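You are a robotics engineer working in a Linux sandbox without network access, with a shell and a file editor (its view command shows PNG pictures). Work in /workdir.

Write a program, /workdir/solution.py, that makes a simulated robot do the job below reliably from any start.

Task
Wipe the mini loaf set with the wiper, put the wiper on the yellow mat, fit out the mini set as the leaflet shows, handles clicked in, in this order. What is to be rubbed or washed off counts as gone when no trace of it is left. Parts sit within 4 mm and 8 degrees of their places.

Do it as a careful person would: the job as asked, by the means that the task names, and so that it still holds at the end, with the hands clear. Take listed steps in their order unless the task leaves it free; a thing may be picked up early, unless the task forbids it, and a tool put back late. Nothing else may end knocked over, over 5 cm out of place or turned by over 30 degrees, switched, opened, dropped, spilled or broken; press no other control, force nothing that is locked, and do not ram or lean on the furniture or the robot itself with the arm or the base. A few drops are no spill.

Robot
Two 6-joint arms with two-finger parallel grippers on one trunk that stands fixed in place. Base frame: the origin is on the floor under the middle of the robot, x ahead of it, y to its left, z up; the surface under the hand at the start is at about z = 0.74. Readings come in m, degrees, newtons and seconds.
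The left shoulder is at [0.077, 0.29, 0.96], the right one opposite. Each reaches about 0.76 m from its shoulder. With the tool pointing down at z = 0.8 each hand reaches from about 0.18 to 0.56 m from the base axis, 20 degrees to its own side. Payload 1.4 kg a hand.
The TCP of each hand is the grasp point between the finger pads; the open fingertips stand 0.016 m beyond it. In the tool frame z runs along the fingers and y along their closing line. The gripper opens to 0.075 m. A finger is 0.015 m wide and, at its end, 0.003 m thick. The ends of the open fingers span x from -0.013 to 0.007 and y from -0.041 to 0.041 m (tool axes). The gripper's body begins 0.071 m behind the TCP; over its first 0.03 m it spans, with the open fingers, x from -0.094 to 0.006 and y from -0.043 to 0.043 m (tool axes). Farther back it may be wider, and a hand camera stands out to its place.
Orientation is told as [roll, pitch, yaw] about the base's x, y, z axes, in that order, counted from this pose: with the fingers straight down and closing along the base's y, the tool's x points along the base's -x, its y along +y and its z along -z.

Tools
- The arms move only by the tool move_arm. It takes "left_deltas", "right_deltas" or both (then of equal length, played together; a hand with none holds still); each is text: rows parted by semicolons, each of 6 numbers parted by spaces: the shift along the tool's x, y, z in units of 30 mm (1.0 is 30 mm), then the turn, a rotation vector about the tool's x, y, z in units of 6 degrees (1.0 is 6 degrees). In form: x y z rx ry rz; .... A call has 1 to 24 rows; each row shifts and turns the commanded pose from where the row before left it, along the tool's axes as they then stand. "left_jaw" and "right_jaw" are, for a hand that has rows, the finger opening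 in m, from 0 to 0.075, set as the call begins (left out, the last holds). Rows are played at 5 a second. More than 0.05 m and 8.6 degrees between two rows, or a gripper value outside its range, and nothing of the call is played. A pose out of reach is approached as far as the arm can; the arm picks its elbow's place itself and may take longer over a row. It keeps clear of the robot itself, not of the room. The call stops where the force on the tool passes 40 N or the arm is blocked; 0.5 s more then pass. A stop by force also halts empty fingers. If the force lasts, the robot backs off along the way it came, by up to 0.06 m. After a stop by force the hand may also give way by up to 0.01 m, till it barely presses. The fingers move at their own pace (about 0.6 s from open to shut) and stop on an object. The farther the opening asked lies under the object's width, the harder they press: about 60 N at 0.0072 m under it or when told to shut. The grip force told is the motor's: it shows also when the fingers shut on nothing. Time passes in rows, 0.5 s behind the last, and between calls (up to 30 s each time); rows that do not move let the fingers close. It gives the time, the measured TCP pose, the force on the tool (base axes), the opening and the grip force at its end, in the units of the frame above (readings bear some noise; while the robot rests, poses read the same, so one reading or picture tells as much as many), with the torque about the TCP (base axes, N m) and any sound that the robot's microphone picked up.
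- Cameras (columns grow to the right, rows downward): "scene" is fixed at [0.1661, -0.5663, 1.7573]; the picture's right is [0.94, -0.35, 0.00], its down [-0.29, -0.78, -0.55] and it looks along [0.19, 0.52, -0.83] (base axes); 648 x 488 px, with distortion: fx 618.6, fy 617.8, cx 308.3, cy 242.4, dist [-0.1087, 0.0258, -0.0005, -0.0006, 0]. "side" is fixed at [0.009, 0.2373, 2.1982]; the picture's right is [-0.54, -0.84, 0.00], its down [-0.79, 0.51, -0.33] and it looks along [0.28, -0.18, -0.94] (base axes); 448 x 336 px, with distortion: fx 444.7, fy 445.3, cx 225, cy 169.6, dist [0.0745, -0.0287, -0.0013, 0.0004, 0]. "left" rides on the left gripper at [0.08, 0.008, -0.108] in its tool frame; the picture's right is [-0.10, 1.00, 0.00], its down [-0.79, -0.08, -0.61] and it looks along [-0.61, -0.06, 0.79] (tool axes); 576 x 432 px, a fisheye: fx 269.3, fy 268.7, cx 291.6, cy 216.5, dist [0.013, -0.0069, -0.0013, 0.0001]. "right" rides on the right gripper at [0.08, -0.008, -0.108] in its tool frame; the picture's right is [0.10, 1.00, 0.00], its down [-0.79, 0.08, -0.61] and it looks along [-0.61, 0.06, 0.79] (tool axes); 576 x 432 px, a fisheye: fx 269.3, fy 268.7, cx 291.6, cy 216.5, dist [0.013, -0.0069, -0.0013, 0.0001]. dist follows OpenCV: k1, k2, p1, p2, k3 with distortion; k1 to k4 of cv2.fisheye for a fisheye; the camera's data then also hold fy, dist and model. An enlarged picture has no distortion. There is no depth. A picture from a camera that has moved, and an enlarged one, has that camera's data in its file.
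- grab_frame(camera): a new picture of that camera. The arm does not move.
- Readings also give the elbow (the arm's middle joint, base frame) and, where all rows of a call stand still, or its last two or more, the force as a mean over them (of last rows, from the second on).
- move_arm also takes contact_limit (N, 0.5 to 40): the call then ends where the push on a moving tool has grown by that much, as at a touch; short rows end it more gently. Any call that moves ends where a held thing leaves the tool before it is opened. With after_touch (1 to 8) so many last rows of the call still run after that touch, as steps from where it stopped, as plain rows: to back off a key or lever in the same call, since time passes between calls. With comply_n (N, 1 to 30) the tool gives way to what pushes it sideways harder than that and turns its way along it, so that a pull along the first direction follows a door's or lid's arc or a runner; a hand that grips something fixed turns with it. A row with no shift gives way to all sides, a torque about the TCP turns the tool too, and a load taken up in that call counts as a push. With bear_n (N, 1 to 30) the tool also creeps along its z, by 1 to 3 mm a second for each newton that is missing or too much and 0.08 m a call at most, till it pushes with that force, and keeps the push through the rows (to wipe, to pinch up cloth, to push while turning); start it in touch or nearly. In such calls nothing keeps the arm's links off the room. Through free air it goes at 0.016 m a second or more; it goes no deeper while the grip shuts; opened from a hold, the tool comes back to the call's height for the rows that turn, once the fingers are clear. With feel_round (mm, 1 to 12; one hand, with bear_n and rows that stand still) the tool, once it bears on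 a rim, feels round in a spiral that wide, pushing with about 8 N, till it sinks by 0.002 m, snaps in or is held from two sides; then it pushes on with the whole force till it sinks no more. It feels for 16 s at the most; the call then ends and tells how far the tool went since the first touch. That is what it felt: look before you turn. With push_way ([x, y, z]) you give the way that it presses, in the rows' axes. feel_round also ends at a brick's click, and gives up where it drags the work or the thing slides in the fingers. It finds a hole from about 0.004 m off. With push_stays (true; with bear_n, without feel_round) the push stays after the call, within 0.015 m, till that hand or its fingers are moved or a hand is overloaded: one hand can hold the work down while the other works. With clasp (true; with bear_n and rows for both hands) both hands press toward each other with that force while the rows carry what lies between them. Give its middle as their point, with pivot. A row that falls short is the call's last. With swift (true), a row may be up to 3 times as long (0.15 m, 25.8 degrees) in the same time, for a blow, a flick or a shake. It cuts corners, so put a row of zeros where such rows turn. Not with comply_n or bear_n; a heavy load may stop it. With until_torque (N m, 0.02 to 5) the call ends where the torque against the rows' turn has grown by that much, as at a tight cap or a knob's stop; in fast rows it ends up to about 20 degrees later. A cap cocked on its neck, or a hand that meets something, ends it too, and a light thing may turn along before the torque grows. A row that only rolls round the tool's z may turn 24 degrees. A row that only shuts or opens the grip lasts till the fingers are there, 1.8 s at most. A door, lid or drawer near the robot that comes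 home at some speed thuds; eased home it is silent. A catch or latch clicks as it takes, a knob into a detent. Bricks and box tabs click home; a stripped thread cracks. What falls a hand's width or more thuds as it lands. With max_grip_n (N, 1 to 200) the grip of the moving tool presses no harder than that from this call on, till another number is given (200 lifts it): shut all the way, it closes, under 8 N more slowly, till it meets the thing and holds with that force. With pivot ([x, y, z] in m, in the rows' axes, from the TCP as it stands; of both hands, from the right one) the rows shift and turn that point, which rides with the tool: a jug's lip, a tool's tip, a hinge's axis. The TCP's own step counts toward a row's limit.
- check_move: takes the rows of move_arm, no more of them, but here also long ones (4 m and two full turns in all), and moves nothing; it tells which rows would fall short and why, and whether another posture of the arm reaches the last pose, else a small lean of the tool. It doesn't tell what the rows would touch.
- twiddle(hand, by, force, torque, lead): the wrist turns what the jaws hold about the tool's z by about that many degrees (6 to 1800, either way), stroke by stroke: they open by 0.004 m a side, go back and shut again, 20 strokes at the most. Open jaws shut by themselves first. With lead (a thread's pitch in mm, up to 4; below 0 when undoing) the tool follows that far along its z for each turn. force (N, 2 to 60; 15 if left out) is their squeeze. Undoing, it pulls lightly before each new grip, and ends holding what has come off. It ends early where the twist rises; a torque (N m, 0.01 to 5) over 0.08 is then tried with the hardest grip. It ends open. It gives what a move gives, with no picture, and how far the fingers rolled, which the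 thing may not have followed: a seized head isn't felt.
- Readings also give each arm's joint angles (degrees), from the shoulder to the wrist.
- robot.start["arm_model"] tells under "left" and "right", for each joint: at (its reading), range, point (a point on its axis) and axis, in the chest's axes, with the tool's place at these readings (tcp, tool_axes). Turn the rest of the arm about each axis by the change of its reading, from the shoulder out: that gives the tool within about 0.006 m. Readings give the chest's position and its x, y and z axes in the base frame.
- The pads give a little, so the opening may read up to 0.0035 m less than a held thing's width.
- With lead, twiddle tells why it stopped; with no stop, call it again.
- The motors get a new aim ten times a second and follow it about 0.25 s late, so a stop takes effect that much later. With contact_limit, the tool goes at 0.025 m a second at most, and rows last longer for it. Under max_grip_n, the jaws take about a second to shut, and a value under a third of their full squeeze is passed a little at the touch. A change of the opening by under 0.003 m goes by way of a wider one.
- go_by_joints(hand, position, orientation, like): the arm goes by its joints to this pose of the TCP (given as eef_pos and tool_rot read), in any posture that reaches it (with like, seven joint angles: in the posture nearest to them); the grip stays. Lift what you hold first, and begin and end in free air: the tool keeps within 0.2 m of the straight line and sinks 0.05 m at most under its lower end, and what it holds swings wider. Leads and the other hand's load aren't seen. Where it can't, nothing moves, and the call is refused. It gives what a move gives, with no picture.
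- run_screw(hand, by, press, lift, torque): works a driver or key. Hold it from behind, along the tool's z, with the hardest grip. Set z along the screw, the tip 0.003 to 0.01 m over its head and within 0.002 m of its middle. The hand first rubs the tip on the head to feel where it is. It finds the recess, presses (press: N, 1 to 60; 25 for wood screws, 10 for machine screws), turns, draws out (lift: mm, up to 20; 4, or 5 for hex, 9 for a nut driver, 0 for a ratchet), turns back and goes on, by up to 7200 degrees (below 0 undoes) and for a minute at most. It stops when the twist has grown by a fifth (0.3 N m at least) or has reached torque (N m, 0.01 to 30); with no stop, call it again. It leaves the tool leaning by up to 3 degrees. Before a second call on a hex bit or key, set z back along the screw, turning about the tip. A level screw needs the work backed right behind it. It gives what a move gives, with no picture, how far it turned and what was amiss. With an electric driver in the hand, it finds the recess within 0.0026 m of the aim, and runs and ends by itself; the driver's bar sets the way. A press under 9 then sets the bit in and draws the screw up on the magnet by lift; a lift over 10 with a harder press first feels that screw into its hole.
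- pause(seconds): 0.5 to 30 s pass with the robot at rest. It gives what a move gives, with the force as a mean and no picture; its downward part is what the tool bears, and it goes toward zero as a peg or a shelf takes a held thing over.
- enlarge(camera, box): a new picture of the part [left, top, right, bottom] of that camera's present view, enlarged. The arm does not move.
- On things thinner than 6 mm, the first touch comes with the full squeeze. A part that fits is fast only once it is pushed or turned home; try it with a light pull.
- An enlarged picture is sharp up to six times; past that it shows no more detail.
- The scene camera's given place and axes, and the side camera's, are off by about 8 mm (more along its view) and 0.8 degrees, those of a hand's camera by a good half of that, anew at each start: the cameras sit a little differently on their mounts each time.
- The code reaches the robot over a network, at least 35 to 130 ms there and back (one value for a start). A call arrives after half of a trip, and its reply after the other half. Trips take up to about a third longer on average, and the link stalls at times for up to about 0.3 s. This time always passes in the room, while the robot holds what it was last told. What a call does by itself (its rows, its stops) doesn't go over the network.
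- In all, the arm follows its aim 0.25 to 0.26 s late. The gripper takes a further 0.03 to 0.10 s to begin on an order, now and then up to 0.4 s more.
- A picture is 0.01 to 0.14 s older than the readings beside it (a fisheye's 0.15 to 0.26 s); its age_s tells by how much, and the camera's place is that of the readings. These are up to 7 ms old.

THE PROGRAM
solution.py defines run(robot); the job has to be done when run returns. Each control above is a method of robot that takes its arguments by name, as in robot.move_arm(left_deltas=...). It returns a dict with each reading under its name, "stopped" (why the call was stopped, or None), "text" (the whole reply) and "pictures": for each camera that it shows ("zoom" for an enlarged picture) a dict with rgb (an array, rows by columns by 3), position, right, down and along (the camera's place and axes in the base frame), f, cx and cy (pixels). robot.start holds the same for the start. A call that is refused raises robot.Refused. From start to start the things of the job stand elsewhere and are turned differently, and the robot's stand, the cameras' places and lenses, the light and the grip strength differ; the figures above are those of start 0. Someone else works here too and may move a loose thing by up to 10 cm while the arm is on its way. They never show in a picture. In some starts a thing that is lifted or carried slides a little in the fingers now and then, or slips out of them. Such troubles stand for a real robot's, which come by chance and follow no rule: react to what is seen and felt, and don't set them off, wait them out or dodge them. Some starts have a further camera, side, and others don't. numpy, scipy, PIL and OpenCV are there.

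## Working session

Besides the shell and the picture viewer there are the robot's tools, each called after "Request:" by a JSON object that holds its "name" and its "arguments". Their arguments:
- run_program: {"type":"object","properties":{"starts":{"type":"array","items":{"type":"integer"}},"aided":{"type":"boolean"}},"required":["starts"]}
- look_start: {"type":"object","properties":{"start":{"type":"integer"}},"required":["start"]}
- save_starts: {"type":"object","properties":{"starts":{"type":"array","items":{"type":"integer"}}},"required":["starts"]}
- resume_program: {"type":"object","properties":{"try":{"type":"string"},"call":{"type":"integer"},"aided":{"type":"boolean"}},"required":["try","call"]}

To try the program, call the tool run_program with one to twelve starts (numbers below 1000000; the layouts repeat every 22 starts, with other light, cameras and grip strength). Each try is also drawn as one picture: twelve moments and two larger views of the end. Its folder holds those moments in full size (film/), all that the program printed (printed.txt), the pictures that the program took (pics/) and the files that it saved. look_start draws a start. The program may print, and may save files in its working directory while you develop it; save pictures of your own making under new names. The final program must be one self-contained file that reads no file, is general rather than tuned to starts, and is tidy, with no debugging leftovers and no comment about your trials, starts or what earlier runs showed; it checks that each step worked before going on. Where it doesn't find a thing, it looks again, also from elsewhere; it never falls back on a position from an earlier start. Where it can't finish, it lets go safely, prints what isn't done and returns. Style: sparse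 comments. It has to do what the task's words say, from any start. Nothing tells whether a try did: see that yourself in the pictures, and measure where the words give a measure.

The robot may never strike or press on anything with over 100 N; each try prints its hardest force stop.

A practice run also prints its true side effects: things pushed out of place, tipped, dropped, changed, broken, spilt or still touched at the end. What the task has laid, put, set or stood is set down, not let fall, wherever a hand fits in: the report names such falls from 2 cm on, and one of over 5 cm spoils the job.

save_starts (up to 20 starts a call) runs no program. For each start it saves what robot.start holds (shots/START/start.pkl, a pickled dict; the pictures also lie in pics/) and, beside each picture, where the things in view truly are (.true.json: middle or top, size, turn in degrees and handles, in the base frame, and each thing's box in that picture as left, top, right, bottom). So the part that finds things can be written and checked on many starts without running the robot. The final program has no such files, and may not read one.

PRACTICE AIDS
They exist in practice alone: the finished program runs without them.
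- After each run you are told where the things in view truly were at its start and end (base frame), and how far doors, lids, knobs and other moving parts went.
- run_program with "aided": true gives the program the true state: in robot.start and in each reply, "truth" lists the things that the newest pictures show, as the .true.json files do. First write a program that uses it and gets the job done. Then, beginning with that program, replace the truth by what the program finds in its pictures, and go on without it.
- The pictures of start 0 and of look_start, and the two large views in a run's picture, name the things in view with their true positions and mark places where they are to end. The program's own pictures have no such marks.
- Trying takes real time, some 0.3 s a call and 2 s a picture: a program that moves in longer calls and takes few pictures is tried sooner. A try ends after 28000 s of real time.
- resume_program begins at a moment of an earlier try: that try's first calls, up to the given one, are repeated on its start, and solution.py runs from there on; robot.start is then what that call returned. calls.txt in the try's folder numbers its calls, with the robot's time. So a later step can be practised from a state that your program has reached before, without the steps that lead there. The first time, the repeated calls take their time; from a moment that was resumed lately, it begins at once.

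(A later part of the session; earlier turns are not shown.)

```bash
cd /workdir; cat src/a_geom.py src/b_vision.py src/c_shapes.py
```

```text
import cv2
import numpy as np
from scipy import ndimage
from scipy.linalg import block_diag
from scipy.spatial import ConvexHull
from scipy.spatial.transform import Rotation

MM = 0.001
TABLE = 0.74
DOWN = np.diag([-1.0, 1.0, -1.0])
inv = np.linalg.inv
norm = np.linalg.norm


# ---------------------------------------------------------------- poses

def rotmat(v):
    return Rotation.from_rotvec(v).as_matrix()


def rotvec(R):
    return Rotation.from_matrix(R).as_rotvec()


def turn(axis, deg):
    a, i = np.radians(deg), 'xyz'.index(axis)
    j, k, R = (i + 1) % 3, (i + 2) % 3, np.zeros(np.shape(a) + (3, 3))
    R[..., i, i], R[..., j, j], R[..., k, k], R[..., k, j], R[..., j, k] = 1, np.cos(a), np.cos(a), np.sin(a), -np.sin(a)
    return R


def frame(p=(0, 0, 0), R=np.eye(3)):
    T = np.zeros(np.broadcast_shapes(np.shape(p)[:-1], np.shape(R)[:-2]) + (4, 4))
    T[..., :3, :3], T[..., :3, 3], T[..., 3, 3] = R, p, 1
    return T


def offset(x=0.0, y=0.0, z=0.0, R=np.eye(3)):
    """A pose whose shift is given in mm."""
    return frame(np.stack(np.broadcast_arrays(x, y, z), -1) * MM, R)


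def grid(*ranges):
    """All combinations of the values, one array for each range."""
    return [v.ravel() for v in np.meshgrid(*ranges, indexing='ij')]


def flat(x, y, yaw=0.0, z=TABLE):
    return frame(np.stack(np.broadcast_arrays(x, y, z), -1), turn('z', yaw))


def tool(p, yaw=0.0, lean=0.0):
    """Tool pose; with lean above 0 the fingers point away from the hand's camera."""
    return frame(p, turn('z', yaw) @ turn('y', np.negative(lean)) @ DOWN)


def tips(x, y, z, yaw=0.0, lean=0.0, roll=0.0):
    """Tool pose with the fingertips at a place given in mm; the roll is about the x axis of that place."""
    return offset(x, y, z, turn('x', roll) @ turn('z', yaw) @ turn('y', np.negative(lean)) @ DOWN) @ offset(z=-16)


def raised(T, mm):
    return offset(z=mm) @ T


def backed(T, mm):
    """A tool pose drawn up within the plane between its fingers."""
    closing = T[..., :3, 1]
    return frame(unit([0, 0, 1] - closing * closing[..., 2:]) * mm * MM) @ T


def apply(T, P):
    P = np.asarray(P, float)
    return P @ np.swapaxes(T[..., :3, :3], -1, -2) + (T[..., None, :3, 3] if T.ndim > 2 else T[:3, 3])


def yaw_of(T):
    return np.degrees(np.arctan2(T[1, 0], T[0, 0]))


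def upright(T):
    return flat(*T[:2, 3], yaw_of(T), T[2, 3])


def tilt_of(T):
    return np.degrees(np.arccos(np.clip(T[2, 2], -1, 1)))


def wrap(deg, period=360.0):
    return (deg + period / 2) % period - period / 2


def unit(v):
    return v / (norm(v, axis=-1, keepdims=True) + 1e-12)


def twist(v):
    return frame(v[:3], rotmat(v[3:]))


def untwist(T):
    return np.r_[T[:3, 3], rotvec(T[:3, :3])]


def between(A, B, share):
    return frame(A[:3, 3] + share * (B[:3, 3] - A[:3, 3]),
                 A[:3, :3] @ rotmat(share * rotvec(A[:3, :3].T @ B[:3, :3])))


def gap(A, B):
    """Distance in mm and angle in degrees between two poses."""
    v = untwist(inv(A) @ B)
    return norm(v[:3]) / MM, np.degrees(norm(v[3:]))


def adjoint(T):
    R = T[:3, :3]
    return np.block([[R, np.cross(T[:3, 3], R.T).T], [np.zeros((3, 3)), R]])


def spread(mm, deg):
    """Covariance of a twist from deviations in mm and degrees."""
    return np.diag(np.r_[np.broadcast_to(mm, 3) * MM, np.radians(np.broadcast_to(deg, 3))] ** 2)


def carried(cov, T):
    A = adjoint(T)
    return A @ cov @ A.T


# ---------------------------------------------------------------- pictures

EDGE = 0.025
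NO_FACES = np.zeros((0, 4, 3))


class Shape:
    """Edge samples, opaque four-sided faces and solid boxes of a rigid thing, given in mm."""

    def __init__(self):
        self.P, self.D = np.zeros((0, 3)), np.zeros((0, 3))
        self.radius, self.tag = np.zeros(0), np.zeros(0, str)
        self.faces, self.seats, self.halves = NO_FACES, np.zeros((0, 4, 4)), np.zeros((0, 3))

    def line(self, a, b, tag, radius=0.0, step=4.0, n=None):
        a, b = np.array(a, float), np.array(b, float)
        n = n or max(1, round(norm(b - a) / step))
        P = (a + np.outer((np.arange(n) + 0.5) / n, b - a)) * MM
        for r in ([radius, -radius] if radius else [0.0]):
            self.P, self.D = np.r_[self.P, P], np.r_[self.D, np.tile(unit(b - a), (n, 1))]
            self.radius, self.tag = np.r_[self.radius, [r * MM] * n], np.r_[self.tag, [tag] * n]

    def ring(self, c, r, tag, n=8):
        for t in np.arange(n) * 2 * np.pi / n:
            p, d = c + r * np.array([np.cos(t), np.sin(t), 0]), np.array([-np.sin(t), np.cos(t), 0])
            self.line(p - d, p + d, tag, n=1)

    def face(self, *corners):
        self.faces = np.r_[self.faces, np.array([corners], float) * MM]

    def band(self, lower, upper):
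        for i in range(4):
            self.face(lower[i - 1], lower[i], upper[i], upper[i - 1])

    def block(self, lower, upper):
        self.band(lower, upper)
        self.face(*lower)
        self.face(*upper)

    def solid(self, x0, x1, y0, y1, z0, z1, T=np.eye(4)):
        self.seats = np.r_[self.seats, [T @ offset((x0 + x1) / 2, (y0 + y1) / 2, (z0 + z1) / 2)]]
        self.halves = np.r_[self.halves, [np.abs([x1 - x0, y1 - y0, z1 - z0]) * MM / 2]]

    def box(self, x0, x1, y0, y1, z0, z1):
        self.block(oblong(x0, x1, y0, y1, z0), oblong(x0, x1, y0, y1, z1))
        self.solid(x0, x1, y0, y1, z0, z1)

    def add(self, other, T):
        self.P, self.D = np.r_[self.P, apply(T, other.P)], np.r_[self.D, other.D @ T[:3, :3].T]
        self.radius, self.tag = np.r_[self.radius, other.radius], np.r_[self.tag, other.tag]
        self.faces = np.r_[self.faces, apply(T, other.faces)]

    def corners(self):
        return apply(self.seats, self.halves[:, None] * np.transpose(grid(*[(-1, 1)] * 3)))

    def outline(self, T):
        """Sample points in the camera's frame; those of a rod lie on its silhouette."""
        P, D = apply(T, self.P), self.D @ T[:3, :3].T
        return P + self.radius[:, None] * unit(np.cross(D, P)), D


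def oblong(x0, x1, y0, y1, z):
    return [(x0, y0, z), (x1, y0, z), (x1, y1, z), (x0, y1, z)]


def hidden(P, faces, slack=0.4 * MM):
    """Which points lie behind one of the faces, all in the camera's frame."""
    if not len(faces) or not len(P):
        return np.zeros(len(P), bool)
    sides = np.cross(faces, np.roll(faces, -1, 1))
    s = (P @ sides.reshape(-1, 3).T).reshape(len(P), -1, 4)
    within = (s > 0).all(2) | (s < 0).all(2)
    n = unit(np.cross(faces[:, 2] - faces[:, 0], faces[:, 3] - faces[:, 1]))
    d = (n * faces.mean(1)).sum(1)
    n, d = n * np.sign(d)[:, None], np.abs(d)
    return (within & (P @ n.T > d + slack)).any(1)


class Picture:
    BINS = 8

    def __init__(self, rgb):
        self.rgb, (self.h, self.w) = rgb, rgb.shape[:2]
        self.grad = self.maps = None

    def gradients(self):
        if self.grad is None:
            soft = cv2.GaussianBlur(np.log(self.rgb.astype(np.float32) + 0.3 * self.rgb.mean()), (0, 0), 0.8)
            self.grad = np.dstack([cv2.Sobel(soft, -1, 1, 0) / 8, cv2.Sobel(soft, -1, 0, 1) / 8])
        return self.grad

    @staticmethod
    def strength(gx, gy, nx, ny):
        across = norm(gx * nx + gy * ny, axis=-1)
        return np.maximum(across - 0.8 * norm(gy * nx - gx * ny, axis=-1), 0)

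    def edge_maps(self):
        """Per edge direction and per tolerance, how surely an edge passes each pixel."""
        if self.maps is None:
            g = self.gradients()
            u, v = np.meshgrid(np.arange(self.w, dtype=np.float32), np.arange(self.h, dtype=np.float32))
            self.maps = {r: np.zeros((self.BINS, self.h, self.w), np.float32) for r in (1, 2, 4)}
            for b in range(self.BINS):
                nx, ny = float(np.cos(b * np.pi / self.BINS)), float(np.sin(b * np.pi / self.BINS))
                s = self.strength(g[..., :3], g[..., 3:], nx, ny)
                crest = np.all([s >= cv2.remap(s, u + k * nx, v + k * ny, cv2.INTER_LINEAR) for k in (-1, 1)], 0)
                s = crest * s * s / (s * s + EDGE ** 2)
                for r in self.maps:
                    disc = cv2.getStructuringElement(cv2.MORPH_ELLIPSE, (2 * r + 1, 2 * r + 1))
                    m = cv2.GaussianBlur(cv2.dilate(s, disc), (0, 0), 0.6 * r)
                    self.maps[r][b, 1:-1, 1:-1] = (m - 0.5 * cv2.blur(m, (31, 31)))[1:-1, 1:-1]
        return self.maps

    def profiles(self, uv, n, reach):
        """Edge strength along the normals n, in half-pixel steps."""
        d = np.arange(-2 * reach, 2 * reach + 1) / 2
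        at = (uv[:, None] + d[:, None] * n[:, None]).astype(np.float32)
        g = self.gradients()
        gx, gy = (cv2.remap(np.ascontiguousarray(part), at[..., 0], at[..., 1], cv2.INTER_CUBIC)
                  for part in (g[..., :3], g[..., 3:]))
        return d, self.strength(gx, gy, n[:, 0, None, None], n[:, 1, None, None])


class View(Picture):
    """A picture with its lens, and the faces in the camera's frame that hide parts of it."""

    def __init__(self, picture):
        super().__init__(picture['rgb'])
        axes = np.stack([picture['right'], picture['down'], picture['along']], 1)
        self.told = frame(picture['position'], Rotation.from_matrix(axes).as_matrix())
        self.c, self.cover, self.fisheye = picture, NO_FACES, picture.get('model') == 'fisheye'

    def project(self, P):
        c, (x, y, z) = self.c, np.moveaxis(P, -1, 0)
        k = c.get('dist', np.zeros(5))
        if self.fisheye:
            r = np.hypot(x, y) + 1e-12
            t = np.arctan2(r, z)
            g = t * (1 + k[0] * t ** 2 + k[1] * t ** 4 + k[2] * t ** 6 + k[3] * t ** 8) / r
            x, y = x * g, y * g
        else:
            x, y = (np.clip(v / np.maximum(z, 1e-4), -4, 4) for v in (x, y))
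            r = np.minimum(x * x + y * y, 1.0)
            g = 1 + k[0] * r + k[1] * r ** 2 + k[4] * r ** 3
            x, y = (x * g + 2 * k[2] * x * y + k[3] * (r + 2 * x * x),
                    y * g + k[2] * (r + 2 * y * y) + 2 * k[3] * x * y)
        return np.stack([c['cx'] + c['f'] * x, c['cy'] + c.get('fy', c['f']) * y], -1) - 0.5

    def in_sight(self, P, margin=4):
        u, v = np.moveaxis(self.project(P), -1, 0)
        ok = (u > margin) & (u < self.w - 1 - margin) & (v > margin) & (v < self.h - 1 - margin)
        return ok & (P[..., 2] > (0.5 if self.fisheye else 0.2) * norm(P, axis=-1))

    def colours(self, P):
        """The colours at a grid of points in the camera's frame, and where the picture has them."""
        uv = self.project(P).astype(np.float32)
        return cv2.remap(self.rgb, uv, None, cv2.INTER_LINEAR, borderMode=cv2.BORDER_REPLICATE), self.in_sight(P, 1)

    def samples(self, shape, T, cover=None):
        """Pixels, normals and their change with a twist of the shape at T in the camera's frame."""
        P, D = shape.outline(T)
        uv = self.project(P)
        t = self.project(P + 1e-4 * D) - uv
        moves = np.stack([np.broadcast_to(a, P.shape) for a in T[:3, :3].T]
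                         + [np.cross(a, P - T[:3, 3]) for a in T[:3, :3].T], 1)
        J = (self.project(P[:, None] + 1e-5 * moves) - uv[:, None]) / 1e-5
        seen = self.in_sight(P) & (norm(np.cross(D, unit(P)), axis=1) > 0.25)
        if cover is not None:
            seen[seen] = ~hidden(P[seen], np.r_[apply(T, shape.faces), self.cover, cover])
        return uv, unit(t[:, ::-1] * [1, -1]), J, seen


class Fit:
    """A shape's pose in a camera's frame, with its covariance and the share of edges that were met."""

    def __init__(self, T, cov, met=np.zeros(0), tags=np.zeros(0, str), off=0.0):
        self.T, self.cov, self.count, self.off = T, cov, len(met), off
        self.score = met.mean() if len(met) else 0.0
        self.tab = met[tags == 'tab'].mean() if (tags == 'tab').sum() > 7 else self.score


def edge_offsets(view, uv, n, reach):
    """Offsets of the edge crests along each normal, and how sure each is."""
    d, s = view.profiles(uv, n, reach)
    a, b, c = s[:, :-2], s[:, 1:-1], s[:, 2:]
    crest = (b > a) & (b >= c)
    at = d[1:-1] + 0.25 * (a - c) / np.minimum(a - 2 * b + c, -1e-9) * crest
    return at, crest * b * b / (b * b + EDGE ** 2)


def refine(view, shape, T, prior, cov, cover=NO_FACES, widths=(2.0, 1.4, 1.0, 0.7, 0.7)):
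    """Draws the shape's edges onto the picture's."""
    known = inv(cov)
    seen = view.samples(shape, T, cover)[3]
    if seen.sum() < 8:
        return Fit(T, cov)
    share = min(1.0, 40 / seen.sum())
    for width in widths:
        uv, n, J, _ = (v[seen] for v in view.samples(shape, T))
        A = (J * n[:, None]).sum(2)
        at, sure = edge_offsets(view, uv, n, int(3 * width) + 1)
        step, away = np.zeros(6), untwist(inv(prior) @ T)
        for _ in range(6):
            w = sure * np.exp(-0.5 * ((at - (A @ step)[:, None]) / width) ** 2)
            total = w.sum(1)
            aim = (w * at).sum(1) / (total + 1e-9)
            weight = share * total / (total + 0.25) / 0.5 ** 2
            H = (A.T * weight) @ A + known
            step = np.linalg.solve(H, A.T @ (weight * aim) - known @ away)
        T = T @ twist(step)
    away = untwist(inv(prior) @ T)
    return Fit(T, inv(H), w.max(1), shape.tag[seen], float(np.sqrt(away @ known @ away)))


def locate(view, shape, prior, cov, cover=NO_FACES, tries=6):
    """Finds the shape within about three deviations of the prior, in the camera's frame."""
    uv, n, J, seen = view.samples(shape, prior, cover)
    if seen.sum() < 8:
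        return Fit(prior, cov)
    rng = np.random.default_rng(0)
    pick = rng.permutation(np.flatnonzero(seen))[:400]
    L = np.linalg.cholesky(cov + 1e-14 * np.eye(6))
    B = np.einsum('nkd,kj->jnd', J[pick], L)
    _, sigma, axes = np.linalg.svd(B.reshape(6, -1).T / np.sqrt(len(pick)), full_matrices=False)
    B, L = np.einsum('ij,jnd->ind', axes, B).astype(np.float32), L @ axes.T
    layer = np.round(np.arctan2(n[pick, 1], n[pick, 0]) * view.BINS / np.pi).astype(int) % view.BINS
    maps, base = view.edge_maps(), uv[pick].astype(np.float32) + 0.5

    def worth(Z, r, count):
        out = []
        for z in np.array_split(Z, len(Z) // 4000 + 1):
            at = (base[:count] + np.tensordot(z.astype(np.float32), B[:, :count], 1)).astype(np.int32)
            out.append(maps[r][layer[:count], at[..., 1].clip(0, view.h - 1), at[..., 0].clip(0, view.w - 1)].mean(1))
        return np.concatenate(out) - 0.004 * (Z * Z).sum(1)

    def best_apart(Z, value, keep, apart):
        chosen = []
        for i in np.argsort(-value)[:40 * keep]:
            if not chosen or norm((Z[chosen] - Z[i]) * sigma, axis=1).min() > apart:
                chosen.append(i)
                if len(chosen) == keep:
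                    break
        return Z[chosen]

    count = int(np.clip(6 * np.prod(np.maximum(1.0, sigma * 0.8)), 300, 100000))
    Z = np.r_[np.zeros((1, 6)), 1.25 * rng.standard_normal((count, 6))]
    Z = best_apart(Z, worth(Z, 4, 120), 120, 4.0)
    for r, jump, keep in ((4, 2.0, 60), (2, 1.2, 24), (1, 0.6, tries)):
        value = worth(Z, r, 400)
        for _ in range(10):
            trial = Z[:, None] + rng.standard_normal((len(Z), 12, 6)) * np.minimum(0.6, jump / (sigma + 1e-9))
            v = worth(trial.reshape(-1, 6), r, 400).reshape(len(Z), -1)
            better = v.max(1) > value
            Z[better], value[better] = trial[better, v.argmax(1)[better]], v.max(1)[better]
        Z = best_apart(Z, value, keep, r + 0.5)
    fits = [refine(view, shape, prior @ twist(L @ z), prior, cov, cover) for z in Z]
    return max(fits, key=lambda f: f.score * min(1.0, f.count / seen.sum()) ** 0.3 - 0.003 * f.off ** 2)


def level_grid(area, z, cell):
    X, Y = np.meshgrid(np.arange(area[0], area[1], cell), np.arange(area[2], area[3], cell))
    return np.dstack([X, Y, np.full_like(X, z)])


def sightings(view, camera, shape, rest, area, yaws, taken, keep):
    """Likely poses of a shape that lies as at rest, turned by one of the yaws, in the area and off the taken outlines."""
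    P, D = apply(rest, shape.P), shape.D @ rest[:3, :3].T
    P += shape.radius[:, None] * unit(np.cross(D, [0, 0, 1]))
    level = np.abs(D[:, 2]) < 0.3
    crowd = (np.abs(P[:, None, 2] - P[level, 2]) < 2.5 * MM).sum(1) * level
    z = P[crowd.argmax(), 2]
    use = np.random.default_rng(0).permutation(np.flatnonzero(level & (np.abs(P[:, 2] - z) < 4 * MM)))[:90]
    P, D, cell = P[use], D[use], 1.8 * MM
    pad = int(norm(P[:, :2], axis=1).max() / cell) + 2
    points = level_grid(np.add(area, np.array([-1, 1, -1, 1]) * pad * cell), z, cell)
    rgb, shown = view.colours(apply(inv(camera), points))
    maps = Picture(rgb).edge_maps()[1] * shown
    h, w = np.subtract(shown.shape, 2 * pad)
    worth = np.zeros((len(yaws), h, w), np.float32)
    for total, yaw in zip(worth, yaws):
        at, d = np.round(P @ turn('z', yaw).T / cell).astype(int) + pad, D @ turn('z', yaw).T
        layers = np.round(np.arctan2(d[:, 0], -d[:, 1]) * view.BINS / np.pi).astype(int) % view.BINS
        for layer, (i, j, _) in zip(layers, at):
            total += maps[layer, j:j + h, i:i + w]
    best, found = worth.max(0), []
    for outline in taken:
        cv2.fillConvexPoly(best, cv2.convexHull(((outline[:, :2] - area[::2]) / cell).astype(np.int32)), -1.0)
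    for _ in range(keep):
        j, i = np.unravel_index(best.argmax(), best.shape)
        found.append(flat(*points[j + pad, i + pad, :2], yaws[worth[:, j, i].argmax()], 0) @ rest)
        best[max(j - 6, 0):j + 7, max(i - 6, 0):i + 7] = -1.0
    return found


# ---------------------------------------------------------------- shapes (mm, z from the table or the thing's foot)

PITCH = 98.0
RIM_X, RIM_Y, RIM_Z, BEAD = 80.2, 37.3, 55.9, 2.3
TIN_X, TIN_Y, TIN_Z = 71.0, 28.0, 7.5
SOCKET_X, SOCKET_Y, SOCKET_Z, BAR_Z = 40.0, 151.9, 46.7, 60.6


def set_shape():
    s = Shape()
    bead = [(BEAD * np.cos(a), RIM_Z + BEAD * np.sin(a)) for a in np.radians(np.arange(-60, 300, 60))]
    for y in (-PITCH, 0, PITCH):
        for out, z in bead[:5]:
            for k in (-1, 1):
                s.line((7 - RIM_X, y + k * (RIM_Y + out), z), (RIM_X - 7, y + k * (RIM_Y + out), z), 'rim', n=14)
                s.line((k * (RIM_X + out), y - RIM_Y + 7, z), (k * (RIM_X + out), y + RIM_Y - 7, z), 'rim', n=9)
        rings = [oblong(-RIM_X - out, RIM_X + out, y - RIM_Y - out, y + RIM_Y + out, z) for out, z in bead]
        for i in range(3):
            s.band(rings[i], rings[i + 3])
        bottom = oblong(-TIN_X, TIN_X, y - TIN_Y, y + TIN_Y, TIN_Z)
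        s.band(bottom, rings[5])
        s.face(*bottom)
        for k in (-1, 1):
            s.solid(-RIM_X, RIM_X, 0, k * 3.5, 0, 51, offset(0, y + k * TIN_Y, TIN_Z, turn('x', -k * 8)))
            s.solid(0, k * 3.5, -RIM_Y, RIM_Y, 0, 51, offset(k * TIN_X, y, TIN_Z, turn('y', k * 8)))
    s.solid(-96, 90, -157, 157, 0, TIN_Z)
    s.solid(-96, -80, -157, 157, 0, 22)
    # the leaflet leans back from just behind the set
    s.solid(0, 350, -215, 215, -30, 0, offset(96, 0, 0, turn('y', -52)))
    for k in (-1, 1):
        for x, y, z in ((80.3, 147, SOCKET_Z), (77.8, 144.5, SOCKET_Z), (80.3, 147, 22)):
            s.line((k * x, -147, z), (k * x, 147, z), 'strap', n=36)
            s.line((-78, k * y, z), (78, k * y, z), 'strap', n=20)
        s.solid(-80.3, 80.3, k * 140, k * 147, 0, SOCKET_Z)
        for x in (-SOCKET_X, SOCKET_X):
            y = k * SOCKET_Y
            s.ring((x, y, SOCKET_Z), 5.1, 'socket', 12)
            s.ring((x, y, SOCKET_Z), 3.0, 'socket', 8)
            s.line((x, y, SOCKET_Z - 22), (x, y, SOCKET_Z - 2), 'socket', 5.1, n=4)
            s.line((np.sign(x) * 80.3, k * 147, 22), (np.sign(x) * 80.3, k * 147, SOCKET_Z), 'strap', n=5)
            s.box(x - 3.5, x + 3.5, k * 147, k * 155.5, 20, SOCKET_Z)
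    s.band(oblong(-80.3, 80.3, -147, 147, 22), oblong(-80.3, 80.3, -147, 147, SOCKET_Z))
    return s


def floor_shape():
    s = Shape()
    for k in (-1, 1):
        s.line((-67, k * 26.9, 6), (67, k * 26.9, 6), 'edge', n=26)
        s.line((k * 70, -24, 6), (k * 70, 24, 6), 'edge', n=12)
        for x in (18, 32, 46, 60):
            for y in (-14, 0, 14):
                s.ring((k * x, y, 6), 2.55, 'hole', 6)
        s.line((k * 4.5, -20, 23.8), (k * 4.5, 20, 23.8), 'cheek', n=10)
        for y in (-20, 20):
            s.line((k * 4.5, y, 6), (k * 4.5, y, 23.8), 'cheek', n=4)
    s.box(-4.5, 4.5, -20, 20, 6, 23.8)
    s.face(*oblong(-70, 70, -26.9, 26.9, 6))
    s.solid(-70, 70, -26.9, 26.9, 0, 6)
    return s


def lid_shape():
    s = Shape()
    for k in (-1, 1):
        s.line((-84, k * 41.9, 9.4), (84.5, k * 41.9, 9.4), 'edge', n=32)
        s.line((-84, k * 41.9, 0), (84.5, k * 41.9, 0), 'foot', n=16)
        s.line((84.5, k * 41.9, 1), (84.5, k * 41.9, 8.4), 'foot', n=3)
        s.line((-84, k * 20, 9.4), (-84, k * 41.9, 9.4), 'edge', n=6)
        for x in (-83.6, -81.1):
            s.line((x, k * 20, 10.4), (x, k * 20, 28.3), 'tab', n=4)
    s.line((84.5, -41.9, 9.4), (84.5, 41.9, 9.4), 'edge', n=24)
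    for x in (-83.6, -81.1):
        s.line((x, -20, 29.3), (x, 20, 29.3), 'tab', n=8)
    for x in (-22.6, 25.4):
        s.ring((x, 0, 9.4), 1.85, 'hole', 8)
    s.box(-84, 84.5, -41.9, 41.9, 0, 9.4)
    s.box(-83.6, -81.1, -20, 20, 9.4, 29.3)
    return s


def rack_shape():
    s = Shape()
    for z, tag, n in ((0, 'foot', 12), (18, 'edge', 24)):
        c = oblong(-55, 55, -130.7, 41, z)
        for i in range(4):
            s.line(c[i - 1], c[i], tag, n=n)
    s.box(-55, 55, -130.7, 41, 0, 18)
    return s


def divider_shape():
    s = Shape()
    for x in (-0.8, 0.8):
        c = [(x, -27.7, 0), (x, 27.7, 0), (x, 31.4, 40), (x, -31.4, 40)]
        for i in range(4):
            s.line(c[i - 1], c[i], 'edge', n=16 if i % 2 else 12)
    for _, y, z in c:
        s.line((-0.5, y, z), (0.5, y, z), 'corner', n=5)
    s.block(oblong(-0.8, 0.8, -27.7, 27.7, 0), oblong(-0.8, 0.8, -31.4, 31.4, 40))
    s.solid(-0.8, 0.8, -31.4, 31.4, 0, 40)
    return s


def handle_shape():
    s, end, core = Shape(), Shape(), Shape()
    end.ring((0, 0, 0), 5.5, 'end', 20)
    core.block(oblong(-29.5, 29.5, -6, 6, -3.3), oblong(-29.5, 29.5, -6, 6, 3.3))
    for x in (-SOCKET_X, SOCKET_X):
        s.line((x, 0, 4), (x, 0, 52), 'leg', 2.35, n=12)
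        s.ring((x, 0, 0), 1.0, 'tip', 16)
        s.block(oblong(x - 0.6, x + 0.6, -0.6, 0.6, 0), oblong(x - 1.7, x + 1.7, -1.7, 1.7, 3))
        s.add(end, offset(31 * np.sign(x), 0, BAR_Z, turn('y', 90)))
    s.line((-28, 0, BAR_Z), (28, 0, BAR_Z), 'grip', 7.4, n=12)
    for roll in (0, 60, 120):
        s.add(core, offset(z=BAR_Z, R=turn('x', roll)))
    s.solid(-42, 42, -2.4, 2.4, 0, 63)
    s.solid(-31, 31, -7, 7, 54, 68)
    return s


SLOTS = offset(np.array([-38, 0, 38]), 0, 4)
HOLES = offset(0, np.array([-70, -112]), 4)


def loaded_rack_shape():
    s = rack_shape()
    for shape, places in ((divider_shape(), SLOTS), (handle_shape(), HOLES)):
        for T in places:
            s.add(shape, T)
    return s


def block_shape(x, y, low, high):
    s = Shape()
    s.solid(-x, x, -y, y, low, high)
    return s


def finger_shape(width):
    """The outline of the open fingers that their camera sees, in the tool's frame."""
    s, y = Shape(), width / MM / 2
    for k in (-1, 1):
        outer = [(x, k * (y + t), z) for x, t, z in
                 ((6.1, 3.35, 13.8), (6.3, 5.65, 0), (6.55, 7.63, -11.8), (7.25, 23.1, -50.8), (7.45, 24, -63))]
        for a, b, n in zip(outer, outer[1:], (5, 5, 18, 5)):
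            s.line(a, b, 'edge', n=n)
        s.line((6.05, k * (y + 1.2), 15.8), (6.05, k * (y + 2.4), 15.8), 'tip', n=2)
        if width > 0.05:
            s.line((-12.2, k * (y + 0.26), 8), (-39.2, k * (y + 1.93), -22), 'edge', n=12)
    return s


def gripper_faces(width):
    """The fingers and the body, a little stouter than they are, in the tool's frame."""
    s, y = Shape(), width / MM / 2
    for k in (-1, 1):
        cuts = [oblong(back, 7.5, k * (y + inner), k * (y + outer), z) for z, back, inner, outer in
                ((17, -7, -0.8, 4.2), (-12, -33, -0.3, 9), (-30, -55, 0, 16.5), (-51, -95, 0, 25), (-72, -95, 0, 26))]
        for lower, upper in zip(cuts, cuts[1:]):
            s.block(lower, upper)
    s.box(-95, 9, -56, 56, -62, -105)
    return s.faces
```

```bash
cd /workdir; cat src/d_belief.py src/e_arm.py
```

```text
# ---------------------------------------------------------------- what is known

class Belief:
    """One Gaussian over the errors of the arms, the cameras and the things."""

    def __init__(self):
        self.cov, self.parts = np.zeros((0, 0)), []

    def renew(self, part, cov):
        if part not in self.parts:
            part.slots = np.arange(len(cov)) + len(self.cov)
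            self.cov = np.pad(self.cov, (0, len(cov)))
            self.parts.append(part)
        self.cov[part.slots], self.cov[:, part.slots] = 0, 0
        self.loosen(part.slots, cov)

    def loosen(self, slots, cov, keep=1.0):
        self.cov[slots] *= keep
        self.cov[:, slots] *= keep
        self.cov[np.ix_(slots, slots)] += cov

    def slope(self, predict, parts):
        H, back = np.zeros((6, len(self.cov))), inv(predict())
        for part in parts:
            for slot, step in zip(part.slots, 1e-6 * np.eye(len(part.slots))):
                part.nudge(step)
                H[:, slot] = untwist(back @ predict()) / 1e-6
                part.nudge(-step)
        return H

    def measure(self, predict, parts, noise, fitter):
        """Gives the expected pose and its covariance to fitter and takes up the fit that it returns."""
        prior, H = predict(), self.slope(predict, parts)
        link = self.cov @ H.T
        S = H @ link + 1e-14 * np.eye(6)
        fit = fitter(prior, S + noise)
        if fit:
            weigh = inv(S + noise)
            goal = prior @ twist(S @ weigh @ untwist(inv(prior) @ fit.T))
            for _ in range(3):
                step = link @ np.linalg.solve(S, untwist(inv(predict()) @ goal))
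                for part in self.parts:
                    part.nudge(step[part.slots])
            gain = link @ weigh
            self.cov -= gain @ (S + noise - fit.cov) @ gain.T
        return fit


class Thing:
    """A rigid thing. Its place is in the frame of what holds it (an arm, another thing or the base); None when lost."""

    def __init__(self, kind):
        self.kind, self.name, self.shape = kind, kind.name, kind.shape
        self.place = self.holder = None
        self.done = False

    @property
    def pose(self):
        return self.place if self.holder is None else self.holder.pose @ self.place

    def points(self):
        return apply(self.pose, self.shape.P)

    def nudge(self, step):
        if self.place is not None:
            self.place = self.place @ twist(step)


class FixedCamera:
    def __init__(self, name, picture, belief):
        self.name, self.lens = name, View(picture)
        self.camera = self.lens.told
        belief.renew(self, spread([6, 6, 12], 0.6))

    def nudge(self, step):
        self.camera = self.camera @ twist(step)

    def faces(self):
        return NO_FACES


# ---------------------------------------------------------------- arms

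LINKS = np.array([0.264, 0.2522, 0.074])
HAND = np.array([0.044, 0.0, 0.1664])
BACKLASH = np.radians(0.14)
FRICTION = np.radians([0.27, 0.38, 0.24, 0.12, 0.22, 0.27])


def joint_angles(T):
    """Angles of the six joints for tool poses in the shoulder's frame, and the degrees left before a limit."""
    x, z = T[..., :3, 0], T[..., :3, 2]
    W = T[..., :3, 3] - T[..., :3, :3] @ HAND
    swing = np.arctan2(W[..., 1], W[..., 0])
    c, s, (upper, fore, wrist) = np.cos(swing), np.sin(swing), LINKS
    pitch = np.arctan2(z[..., 0] * c + z[..., 1] * s, -z[..., 2])
    r, h = np.hypot(W[..., 0], W[..., 1]) - wrist * np.sin(pitch) - 0.02, W[..., 2] + wrist * np.cos(pitch)
    stretch = (r * r + h * h - upper ** 2 - fore ** 2) / (2 * upper * fore)
    elbow = np.arccos(np.clip(stretch, -1, 0.97))
    shoulder = np.arctan2(r, h) - np.arctan2(fore * np.sin(elbow), upper + fore * np.cos(elbow))
    ahead = np.stack([c * np.cos(pitch), s * np.cos(pitch), np.sin(pitch)], -1)
    q = np.stack([swing, shoulder, elbow, np.pi - pitch - shoulder - elbow, np.arcsin(z[..., 1] * c - z[..., 0] * s),
                  np.arctan2((np.cross(x, ahead) * z).sum(-1), -(ahead * x).sum(-1))], -1)
    d = np.degrees(q)
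    left = [(0.95 - stretch) * 120, 150 - d[..., 2], 82 - np.abs(d[..., 3] - 13.76), 80 - np.abs(d[..., 4]),
            111 - np.abs(d[..., 5]), 100 - np.abs(d[..., 0])]
    return q, np.min(left, 0)


def linkage(q):
    """Tool poses in the shoulder's frame for angles of the joints."""
    bends, d = np.cumsum(q[..., 1:4], -1), np.degrees(q)
    r, h = 0.02 + np.sin(bends) @ LINKS, np.cos(bends) @ LINKS
    R = turn('z', d[..., 0]) @ turn('y', d[..., 1:4].sum(-1) - 180) @ turn('x', d[..., 4]) @ DOWN @ turn('z', d[..., 5])
    return frame(np.stack([r * np.cos(q[..., 0]), r * np.sin(q[..., 0]), h], -1) + R @ HAND, R)


class Arm:
    """An arm with its camera. It learns how its true pose differs from its readings and moves by the true one."""
    DRIFT = spread(0.5, 0.1)

    def __init__(self, robot, name, belief):
        self.robot, self.name, self.belief = robot, name, belief
        self.side = s = 1 if name == 'left' else -1
        self.shoulder = frame([0.06, 0.3 * s, 0.96])
        self.lens = View(robot.start['pictures'][name])
        axes = [[-0.0976 * s, 0.9952, 0], [-0.7867, -0.0772 * s, -0.6124], [-0.6095, -0.0597 * s, 0.7905]]
        self.mount = frame([0.08, 0.0078 * s, -0.1074], Rotation.from_matrix(np.transpose(axes)).as_matrix())
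        # joint zeros, sag of three joints, the base's place, the camera's seat, and what changes from move to move
        self.errors = np.r_[np.zeros(6), 0, 0.02, 0.035, np.zeros(18)]
        belief.renew(self, block_diag(np.diag(np.radians([1, 1.5, 1.5, 2.5, 2, 2]) ** 2), 0.02 ** 2 * np.eye(3),
                                      spread(7, 0.4), spread([2.7, 2.7, 6], 0.3), self.DRIFT))
        self.q, self.rested, self.held, self.parked = None, True, None, False
        self.read(robot.start)
        self.command, self.meant, self.bias, self.adrift = self.reading, self.q, np.zeros(6), True

    def nudge(self, step):
        self.errors = self.errors + step

    def read(self, reply):
        R = Rotation.from_euler('xyz', reply[self.name + '_tool_rot'], degrees=True).as_matrix() @ DOWN
        self.reading = frame(reply[self.name + '_eef_pos'], R)
        q = joint_angles(inv(self.shoulder) @ self.reading)[0]
        if self.q is not None:
            q[0] = np.clip(self.q[0], q[0] - BACKLASH, q[0] + BACKLASH)
        self.q, self.width = q, reply[self.name + '_gripper_width']
        self.force, self.torque = np.array(reply[self.name + '_wrist_force']), np.array(reply[self.name + '_torque'])  # dev

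    def misreading(self, q):
        """By how much the joints truly stand beyond their readings."""
        levers = np.sin(np.cumsum(q[..., 1:4], -1)) * (LINKS + [0, 0, 0.056])
        error = np.zeros_like(q) + self.errors[:6]
        error[..., 1:4] += self.errors[6:9] * np.cumsum(levers[..., ::-1], -1)[..., ::-1]
        return error

    def placed(self, q):
        """The true poses of the tool at these readings of the joints."""
        return self.shoulder @ twist(self.errors[9:15]) @ linkage(q + self.misreading(q)) @ twist(self.errors[21:])

    def angles(self, T):
        """The readings at which the tool truly has the poses T, and the degrees left before a limit."""
        true, slack = joint_angles(inv(self.shoulder @ twist(self.errors[9:15])) @ T @ inv(twist(self.errors[21:])))
        return true - self.misreading(true - self.misreading(true)), slack

    @property
    def pose(self):
        return self.placed(self.q)

    @property
    def eye(self):
        return self.mount @ twist(self.errors[15:21])

    @property
    def camera(self):
        return self.pose @ self.eye

    def faces(self):
        return apply(inv(self.eye), gripper_faces(self.width))

    def send(self, commands, jaw=None, **options):
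        """Plays commanded poses as rows; False where the call was cut short."""
        self.heard, self.rested, self.parked = '', False, False
        for first in range(0, len(commands), 24):
            rows = []
            for T in commands[first:first + 24]:
                step = untwist(inv(self.command) @ T) / np.repeat([0.03, np.radians(6)], 3)
                rows.append(' '.join('%.5f' % v for v in step))
                self.command = T
            if jaw is not None:
                options[self.name + '_jaw'] = float(np.clip(jaw, 0, 0.075))
            reply = self.robot.move_arm(**{self.name + '_deltas': ';'.join(rows)}, **options)
            self.heard += reply['text']
            self.read(reply)
            if reply['stopped']:
                self.command, self.meant, self.adrift = self.reading, self.q, True
                return False
        return True

    def play(self, path, free=True, **options):
        """Follows joint angles, leading each joint by its friction; in free air it learns the lead."""
        start, before, swing, commands = self.pose, self.q, self.q[0], [self.command]
        for q in path:
            way = np.tanh((q - before) / np.radians(0.08))
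            T = self.shoulder @ linkage(q + self.bias + way * FRICTION)
            n = int(max(np.divide(gap(commands[-1], T), (48, 8.4)))) + 1
            commands += [between(commands[-1], T, (i + 1) / n) for i in range(n)]
            before, swing = q, np.clip(swing, q[0] - 3 * BACKLASH, q[0] + 3 * BACKLASH)
        self.q = np.r_[swing, self.q[1:]]
        whole = self.send(commands[1:], **options)
        log_move(self, path, way, free)  # dev
        moved = gap(start, self.pose)[0]
        if whole:
            self.meant = path[-1]
            if free:
                self.bias = np.clip(self.bias * np.exp(-moved / 200) + 0.6 * (self.meant - self.q), -0.02, 0.02)
        keep = np.exp(-0.02 - moved / 80)
        self.errors[21:] *= keep
        self.belief.loosen(self.slots[21:], (1 - keep ** 2) * self.DRIFT, keep)
        return whole

    def line(self, *goals, step=15, **options):
        """Straight ways through true poses, at most step mm a row."""
        path, A = [], self.placed(self.meant)
        for B in goals:
            n = int(max(np.divide(gap(A, B), (step, min(7, step / 2))))) + 1
            path += [between(A, B, (i + 1) / n) for i in range(n)]
            A = B
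        return self.play(self.angles(np.array(path))[0], **options)

    def reach(self, goal, mm=1.2, tries=3):
        for _ in range(tries):
            self.line(goal, step=12)
            if gap(self.pose, goal)[0] < mm:
                break

    def jaws(self, opening, **options):
        return self.send([self.command], opening, **options)

    def regain(self):
        """Makes the commanded pose known again; the hand has to be in free air."""
        angles = Rotation.from_matrix(self.command[:3, :3] @ DOWN).as_euler('xyz', degrees=True)
        try:
            self.read(self.robot.go_by_joints(hand=self.name, position=self.command[:3, 3].tolist(),
                                              orientation=angles.tolist()))
            self.adrift, self.rested, self.bias = False, False, np.zeros(6)
        except self.robot.Refused:
            pass


# ---------------------------------------------------------------- keeping clear

def hand_balls(opening):
    """Centres and radii of balls along the edges of the fingers, the gripper's body, the wrist and the camera."""
    y, balls = opening / MM / 2, []
    for z, back, thick in ((15, -7, 3), (8, -13, 4.3), (0, -19, 5.7), (-10, -28, 7.5), (-22, -41, 12),
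                           (-36, -62, 17.5), (-50, -84, 23)):
        for k in (-1, 1):
            balls += [(x, k * (y + t), z, 1) for x, t in ((6, 1), (6, thick - 1), (back / 2, thick - 1), (back, 1.5))]
    side = max(y + 14, 38)
    balls += [(x, k * side, z, 13) for x in (-2, -30, -58, -86) for k in (-1, 0, 1) for z in (-72, -94)]
    balls += [(-44, 0, -130, 38), (-85, 0, -125, 22), (-44, 0, -175, 50), (87, 0, -116, 21)]
    balls += [(x, 0, -122, 9) for x in (10, 30, 50)]
    balls = np.array(balls, float) * MM
    return balls[:, :3], balls[:, 3]


class Room:
    """The solid boxes of things as they stand, and the table."""

    def __init__(self, things, table=TABLE):
        self.table = table
        self.seats = np.concatenate([np.zeros((0, 4, 4))] + [t.pose @ t.shape.seats for t in things])
        self.halves = np.concatenate([np.zeros((0, 3))] + [t.shape.halves for t in things])

    def clearance(self, P, radii=0.0):
        """In mm and up to 30, for each group of balls; the last axis but one runs over a group."""
        least = np.minimum(P[..., 2] - self.table - radii, 0.03).astype(np.float32)
        radii, flat_least = np.broadcast_to(radii, least.shape).ravel(), least.reshape(-1)
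        x, y, z = P.reshape(-1, 3).T.astype(np.float32)
        for T, half in zip(self.seats, self.halves):
            c, size = T[:3, 3], np.abs(T[:3, :3]) @ half + 0.03
            near = np.flatnonzero(z - radii < c[2] + size[2])
            near = near[(np.abs(x[near] - c[0]) < size[0] + radii[near]) & (np.abs(y[near] - c[1]) < size[1] + radii[near])]
            out = np.abs((np.stack([x[near], y[near], z[near]], 1) - c) @ T[:3, :3]) - half
            d = norm(np.maximum(out, 0), axis=1) + np.minimum(out.max(1), 0) - radii[near]
            flat_least[near] = np.minimum(flat_least[near], d)
        return least.min(-1) / MM

    def strain(self, arm, T, opening, least=0.0):
        """What speaks against tool poses: nearness to the arm's limits and to things; infinite where they fail."""
        slack = arm.angles(T)[1]
        cost, fine = np.full(slack.shape, np.inf), slack > 0
        centres, radii = hand_balls(opening)
        clear = self.clearance(apply(T[fine], centres), radii) - least
        cost[fine] = np.where(clear > 0, (np.maximum(24 - slack[fine], 0) / 10) ** 2 + (np.maximum(5 - clear, 0) / 3) ** 2,
                              np.inf)
        return cost
```

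```bash
cd /workdir; cat src/f_kinds.py src/g_cell.py
```

```text
# ---------------------------------------------------------------- kinds of things

HALF_TURN = offset(R=turn('z', 180))
ON_TABLE = spread([3, 3, 0.3], [0.1, 0.1, 2])


class Kind:
    """A shape with the turns to try when it is sought, and the tool poses by which it can be held."""

    def __init__(self, name, shape, yaws=None, grips=None, cost=None, opening=0.0, thickness=0.0, least=0.55):
        self.name, self.shape, self.yaws, self.least = name, shape, yaws, least
        self.grips, self.cost, self.opening, self.thickness = grips, cost, opening, thickness


def plate_grips(x, heights, shifts, leans):
    """Grips from above on an upright plate that faces along x."""
    z, shift, lean, way = grid(heights, shifts, leans, (-1, 1))
    return tips(x, way * shift, z, 90 * way, lean), ((lean - 20) / 16) ** 2 + shift / 12 + (z - min(heights)) / 6


def handle_grips():
    shift, lean, roll, way = grid((0, -10), (15, 28, 38, 46), (-55, -45, -35, -20, 0, 20, 35, 45, 55), (-1, 1))
    grips = offset(z=BAR_Z, R=turn('x', roll)) @ tips(way * (shift + 11 * np.tan(np.radians(lean))), 0, -10, 90 - 90 * way, lean)
    return grips, ((lean - 25) / 18) ** 2 + ((np.abs(roll) - 15) / 30) ** 2 - shift / 20


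ROUND, SQUARE = np.arange(-90, 90, 4), np.arange(-24, 25, 3)
SET = Kind('loaf set', set_shape(), SQUARE, least=0.4)
RACK = Kind('rack', rack_shape(), SQUARE, least=0.45)
FLOOR = Kind('false floor', floor_shape(), ROUND, *plate_grips(0, (13, 16), (0, 9), (12, 20, 27, 33)), 0.03, 0.009)
DIVIDER = Kind('divider', divider_shape(), ROUND, *plate_grips(0, (26, 29), (0, 10), (12, 20, 28, 35, 41)), 0.018, 0.0016)
LID = Kind('lid', lid_shape(), ROUND, *plate_grips(-82.3, (15.5,), (0,), (8, 16, 25, 34)), 0.024, 0.0024)
HANDLE = Kind('handle', handle_shape(), ROUND, *handle_grips(), 0.029, 0.0146, 0.42)
CLOTH = Kind('wiper', block_shape(60, 60, -10, 85), opening=0.06, thickness=0.002)


def reddish(rgb):
    r, g, b = np.moveaxis(rgb.astype(float) + 3, -1, 0)
    return (r > 1.65 * g) & (r > 1.3 * b) & (b > 0.75 * g)


def yellowish(rgb):
    r, g, b = np.moveaxis(rgb.astype(float) + 3, -1, 0)
    return (g > 1.65 * b) & (r > g) & (r < 1.65 * g)


def largest_patch(mask, least, thin=3):
    """The largest patch of a mask once its thin parts are gone; None if it has too few cells."""
    labels, n = ndimage.label(ndimage.binary_opening(mask, np.ones((thin, thin))))
    sizes = np.bincount(labels.ravel(), minlength=2)[1:]
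    return labels == sizes.argmax() + 1 if sizes.max() >= least else None


# ---------------------------------------------------------------- looking

BENCH = np.array([0.24, 0.78, -0.48, 0.56])


class Astray(Exception):
    """A thing is not where it was thought to be."""

    def __init__(self, thing):
        self.thing = thing


class Stuck(Exception):
    """The job cannot go on."""


def around(point, reach):
    return np.repeat(point[:2], 2) + np.array([-1, 1, -1, 1]) * reach


class Cell:
    """The robot, its cameras and the things that they have shown."""

    def __init__(self, robot):
        self.robot, self.belief, self.things = robot, Belief(), []
        self.left, self.right = self.arms = [Arm(robot, name, self.belief) for name in ('left', 'right')]
        self.fixed = [FixedCamera(name, robot.start['pictures'][name], self.belief)
                      for name in ('scene', 'side') if name in robot.start['pictures']]
        self.set, self.rack, self.cloth, self.mat = Thing(SET), Thing(RACK), Thing(CLOTH), None
        self.floors, self.dividers, self.lids = ([Thing(kind) for _ in range(3)] for kind in (FLOOR, DIVIDER, LID))
        self.handles = [Thing(HANDLE), Thing(HANDLE)]

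    def known(self, *but):
        return [thing for thing in self.things if thing.place is not None and thing not in but]

    def room(self, *but):
        return Room([thing for thing in self.known(*but) if not isinstance(thing.holder, Arm)])

    def put(self, thing, place, cov, holder=None):
        thing.place, thing.holder = place, holder
        self.belief.renew(thing, cov)
        for arm in self.arms:
            arm.held = thing if holder is arm else None if arm.held is thing else arm.held
        if thing not in self.things:
            self.things.append(thing)

    def lose(self, thing):
        self.put(thing, None, ON_TABLE)
        thing.done = False

    def doubt(self, thing, cov):
        self.belief.loosen(thing.slots, cov)

    def picture(self, eye, points=None):
        """A new picture; with points in the base frame, an enlarged one round them."""
        reply = None
        if not all(arm.rested for arm in self.arms):
            rest = self.robot.pause(seconds=0.5)
            for arm in self.arms:
                arm.read(rest)
                arm.rested = True
        if points is not None:
            P = apply(inv(eye.camera), points)
            uv = eye.lens.project(P[eye.lens.in_sight(P)])
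            if len(uv):
                size = np.array([eye.lens.w, eye.lens.h])
                half = np.clip(np.ptp(uv, axis=0).max() / 2 + 12, 40, 160)
                middle = np.clip((uv.min(0) + uv.max(0)) / 2, half, size - half)
                reply = self.robot.enlarge(camera=eye.name, box=[int(v) for v in (*middle - half, *middle + half)])
        reply = reply or self.robot.grab_frame(camera=eye.name)
        view = View(reply['pictures'].get('zoom') or reply['pictures'][eye.name])
        view.eye, view.cover = eye, eye.faces()
        return view

    def cover(self, eye, *but):
        back = inv(eye.camera)
        return np.concatenate([NO_FACES] + [apply(back @ other.pose, other.shape.faces) for other in self.known(*but)])

    def see(self, view, thing, shape=None):
        """Fits a thing to a picture and learns from it; None where it doesn't show as expected."""
        eye, cover, shape = view.eye, self.cover(view.eye, thing), shape or thing.shape

        def fitter(prior, cov):
            fit = locate(view, shape, prior, cov, cover)
            good = fit.score > thing.kind.least and fit.tab > 0.4 and fit.count > 24 and fit.off < 6
            note_fit(self, view, thing, shape, prior, fit, cover, good)  # dev
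            return fit if good else None

        noise = spread(0.5, 0.2) if view.fisheye else spread(0.2, 0.1)
        parts = {eye, thing, thing.holder or thing}
        return self.belief.measure(lambda: inv(eye.camera) @ thing.pose, parts, noise, fitter)

    def see_fingers(self, view):
        arm = view.eye

        def fitter(prior, cov):
            fit = locate(view, finger_shape(arm.width), prior, cov)
            note('fingers', arm.name, 'score %.2f off %.1f' % (fit.score, fit.off), mmdeg(inv(prior) @ fit.T))  # dev
            return fit if fit.score > 0.5 else None

        view.cover = NO_FACES
        self.belief.measure(lambda: inv(arm.eye), [arm], spread(0.3, 0.15), fitter)
        view.cover = arm.faces()

    def look(self, arm, thing, *others):
        """Learns from a wide picture of the set and the things, then from a close one of the first."""
        view = self.picture(arm)
        for other in (self.set, *others):
            self.see(view, other)
        wide = self.see(view, thing)
        return bool(self.see(self.picture(arm, thing.points()), thing) or wide)

    def search(self, view, lost, area):
        """Looks for lost things of one kind on the table, and enters those that a close picture bears out."""
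        eye, kind = view.eye, lost[0].kind
        shape = loaded_rack_shape() if kind is RACK else kind.shape
        taken = [box for thing in self.known() for box in apply(thing.pose, thing.shape.corners())]
        rough = spread([4, 4, 2], [1, 1, 2.5])

        def judge(picture, T):
            fit = locate(picture, shape, inv(eye.camera) @ T, rough, self.cover(eye), tries=2)
            T = eye.camera @ fit.T
            return (2 * fit.score + fit.tab) / 3 * (fit.count > 40), flat(*T[:2, 3], yaw_of(T))

        def free(T):
            return Room(self.known(self.mat), 0).clearance(apply(T, [[0, 0, 0.003]])) > 10

        found = sightings(view, eye.camera, shape, flat(0, 0), area, kind.yaws, taken, 3 + 3 * len(lost))
        ranked = sorted((judge(view, T) for T in found if free(T)), key=lambda pair: -pair[0])
        for score, T in ranked:
            if lost and score > kind.least - 0.1 and free(T):
                close = view if kind is SET else self.picture(eye, apply(T, shape.P))
                turns = (T, T @ HALF_TURN) if kind is LID else (T,)
                score, T = max((judge(close, pose) for pose in turns), key=lambda pair: pair[0])
                note('search', eye.name, kind.name, '%.2f' % score, T[:2, 3] * 1000, '%.0f' % yaw_of(T))  # dev
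                if score > kind.least + 0.05:
                    self.put(lost[0], T, spread([15, 15, 0.3], [0.1, 0.1, 3]))
                    if self.see(close, lost[0], shape):
                        lost = lost[1:]
                    else:
                        self.lose(lost[0])

    def plan_view(self, view, z, area=BENCH, cell=2 * MM):
        """Points of a level grid, their colours, and which of them the picture has."""
        points = level_grid(area, z, cell)
        return (points, *view.colours(apply(inv(view.eye.camera), points)))

    def search_mat(self, view):
        points, rgb, shown = self.plan_view(view, TABLE + 4 * MM)
        both = ndimage.binary_closing(shown & (yellowish(rgb) | reddish(rgb)), np.ones((5, 5)))
        patch = largest_patch(both, 5000, 9)
        if patch is not None:
            centre, size, yaw = cv2.minAreaRect((points[patch, :2] / MM).astype(np.float32))
            note('mat', view.eye.name, np.round(centre), np.round(size), round(yaw))  # dev
            if min(size) > 150 and max(size) < 260:
                self.mat = Thing(Kind('mat', block_shape(size[0] / 2, size[1] / 2, 0, 4)))
                self.put(self.mat, flat(*np.multiply(centre, MM), yaw), ON_TABLE)

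    def cloth_cells(self, view, z=TABLE + 10 * MM):
        """Where the picture shows the cloth, as points at about its height."""
        points, rgb, shown = self.plan_view(view, z)
        patch = largest_patch(shown & reddish(rgb), 350)
        return None if patch is None else points[patch]
```

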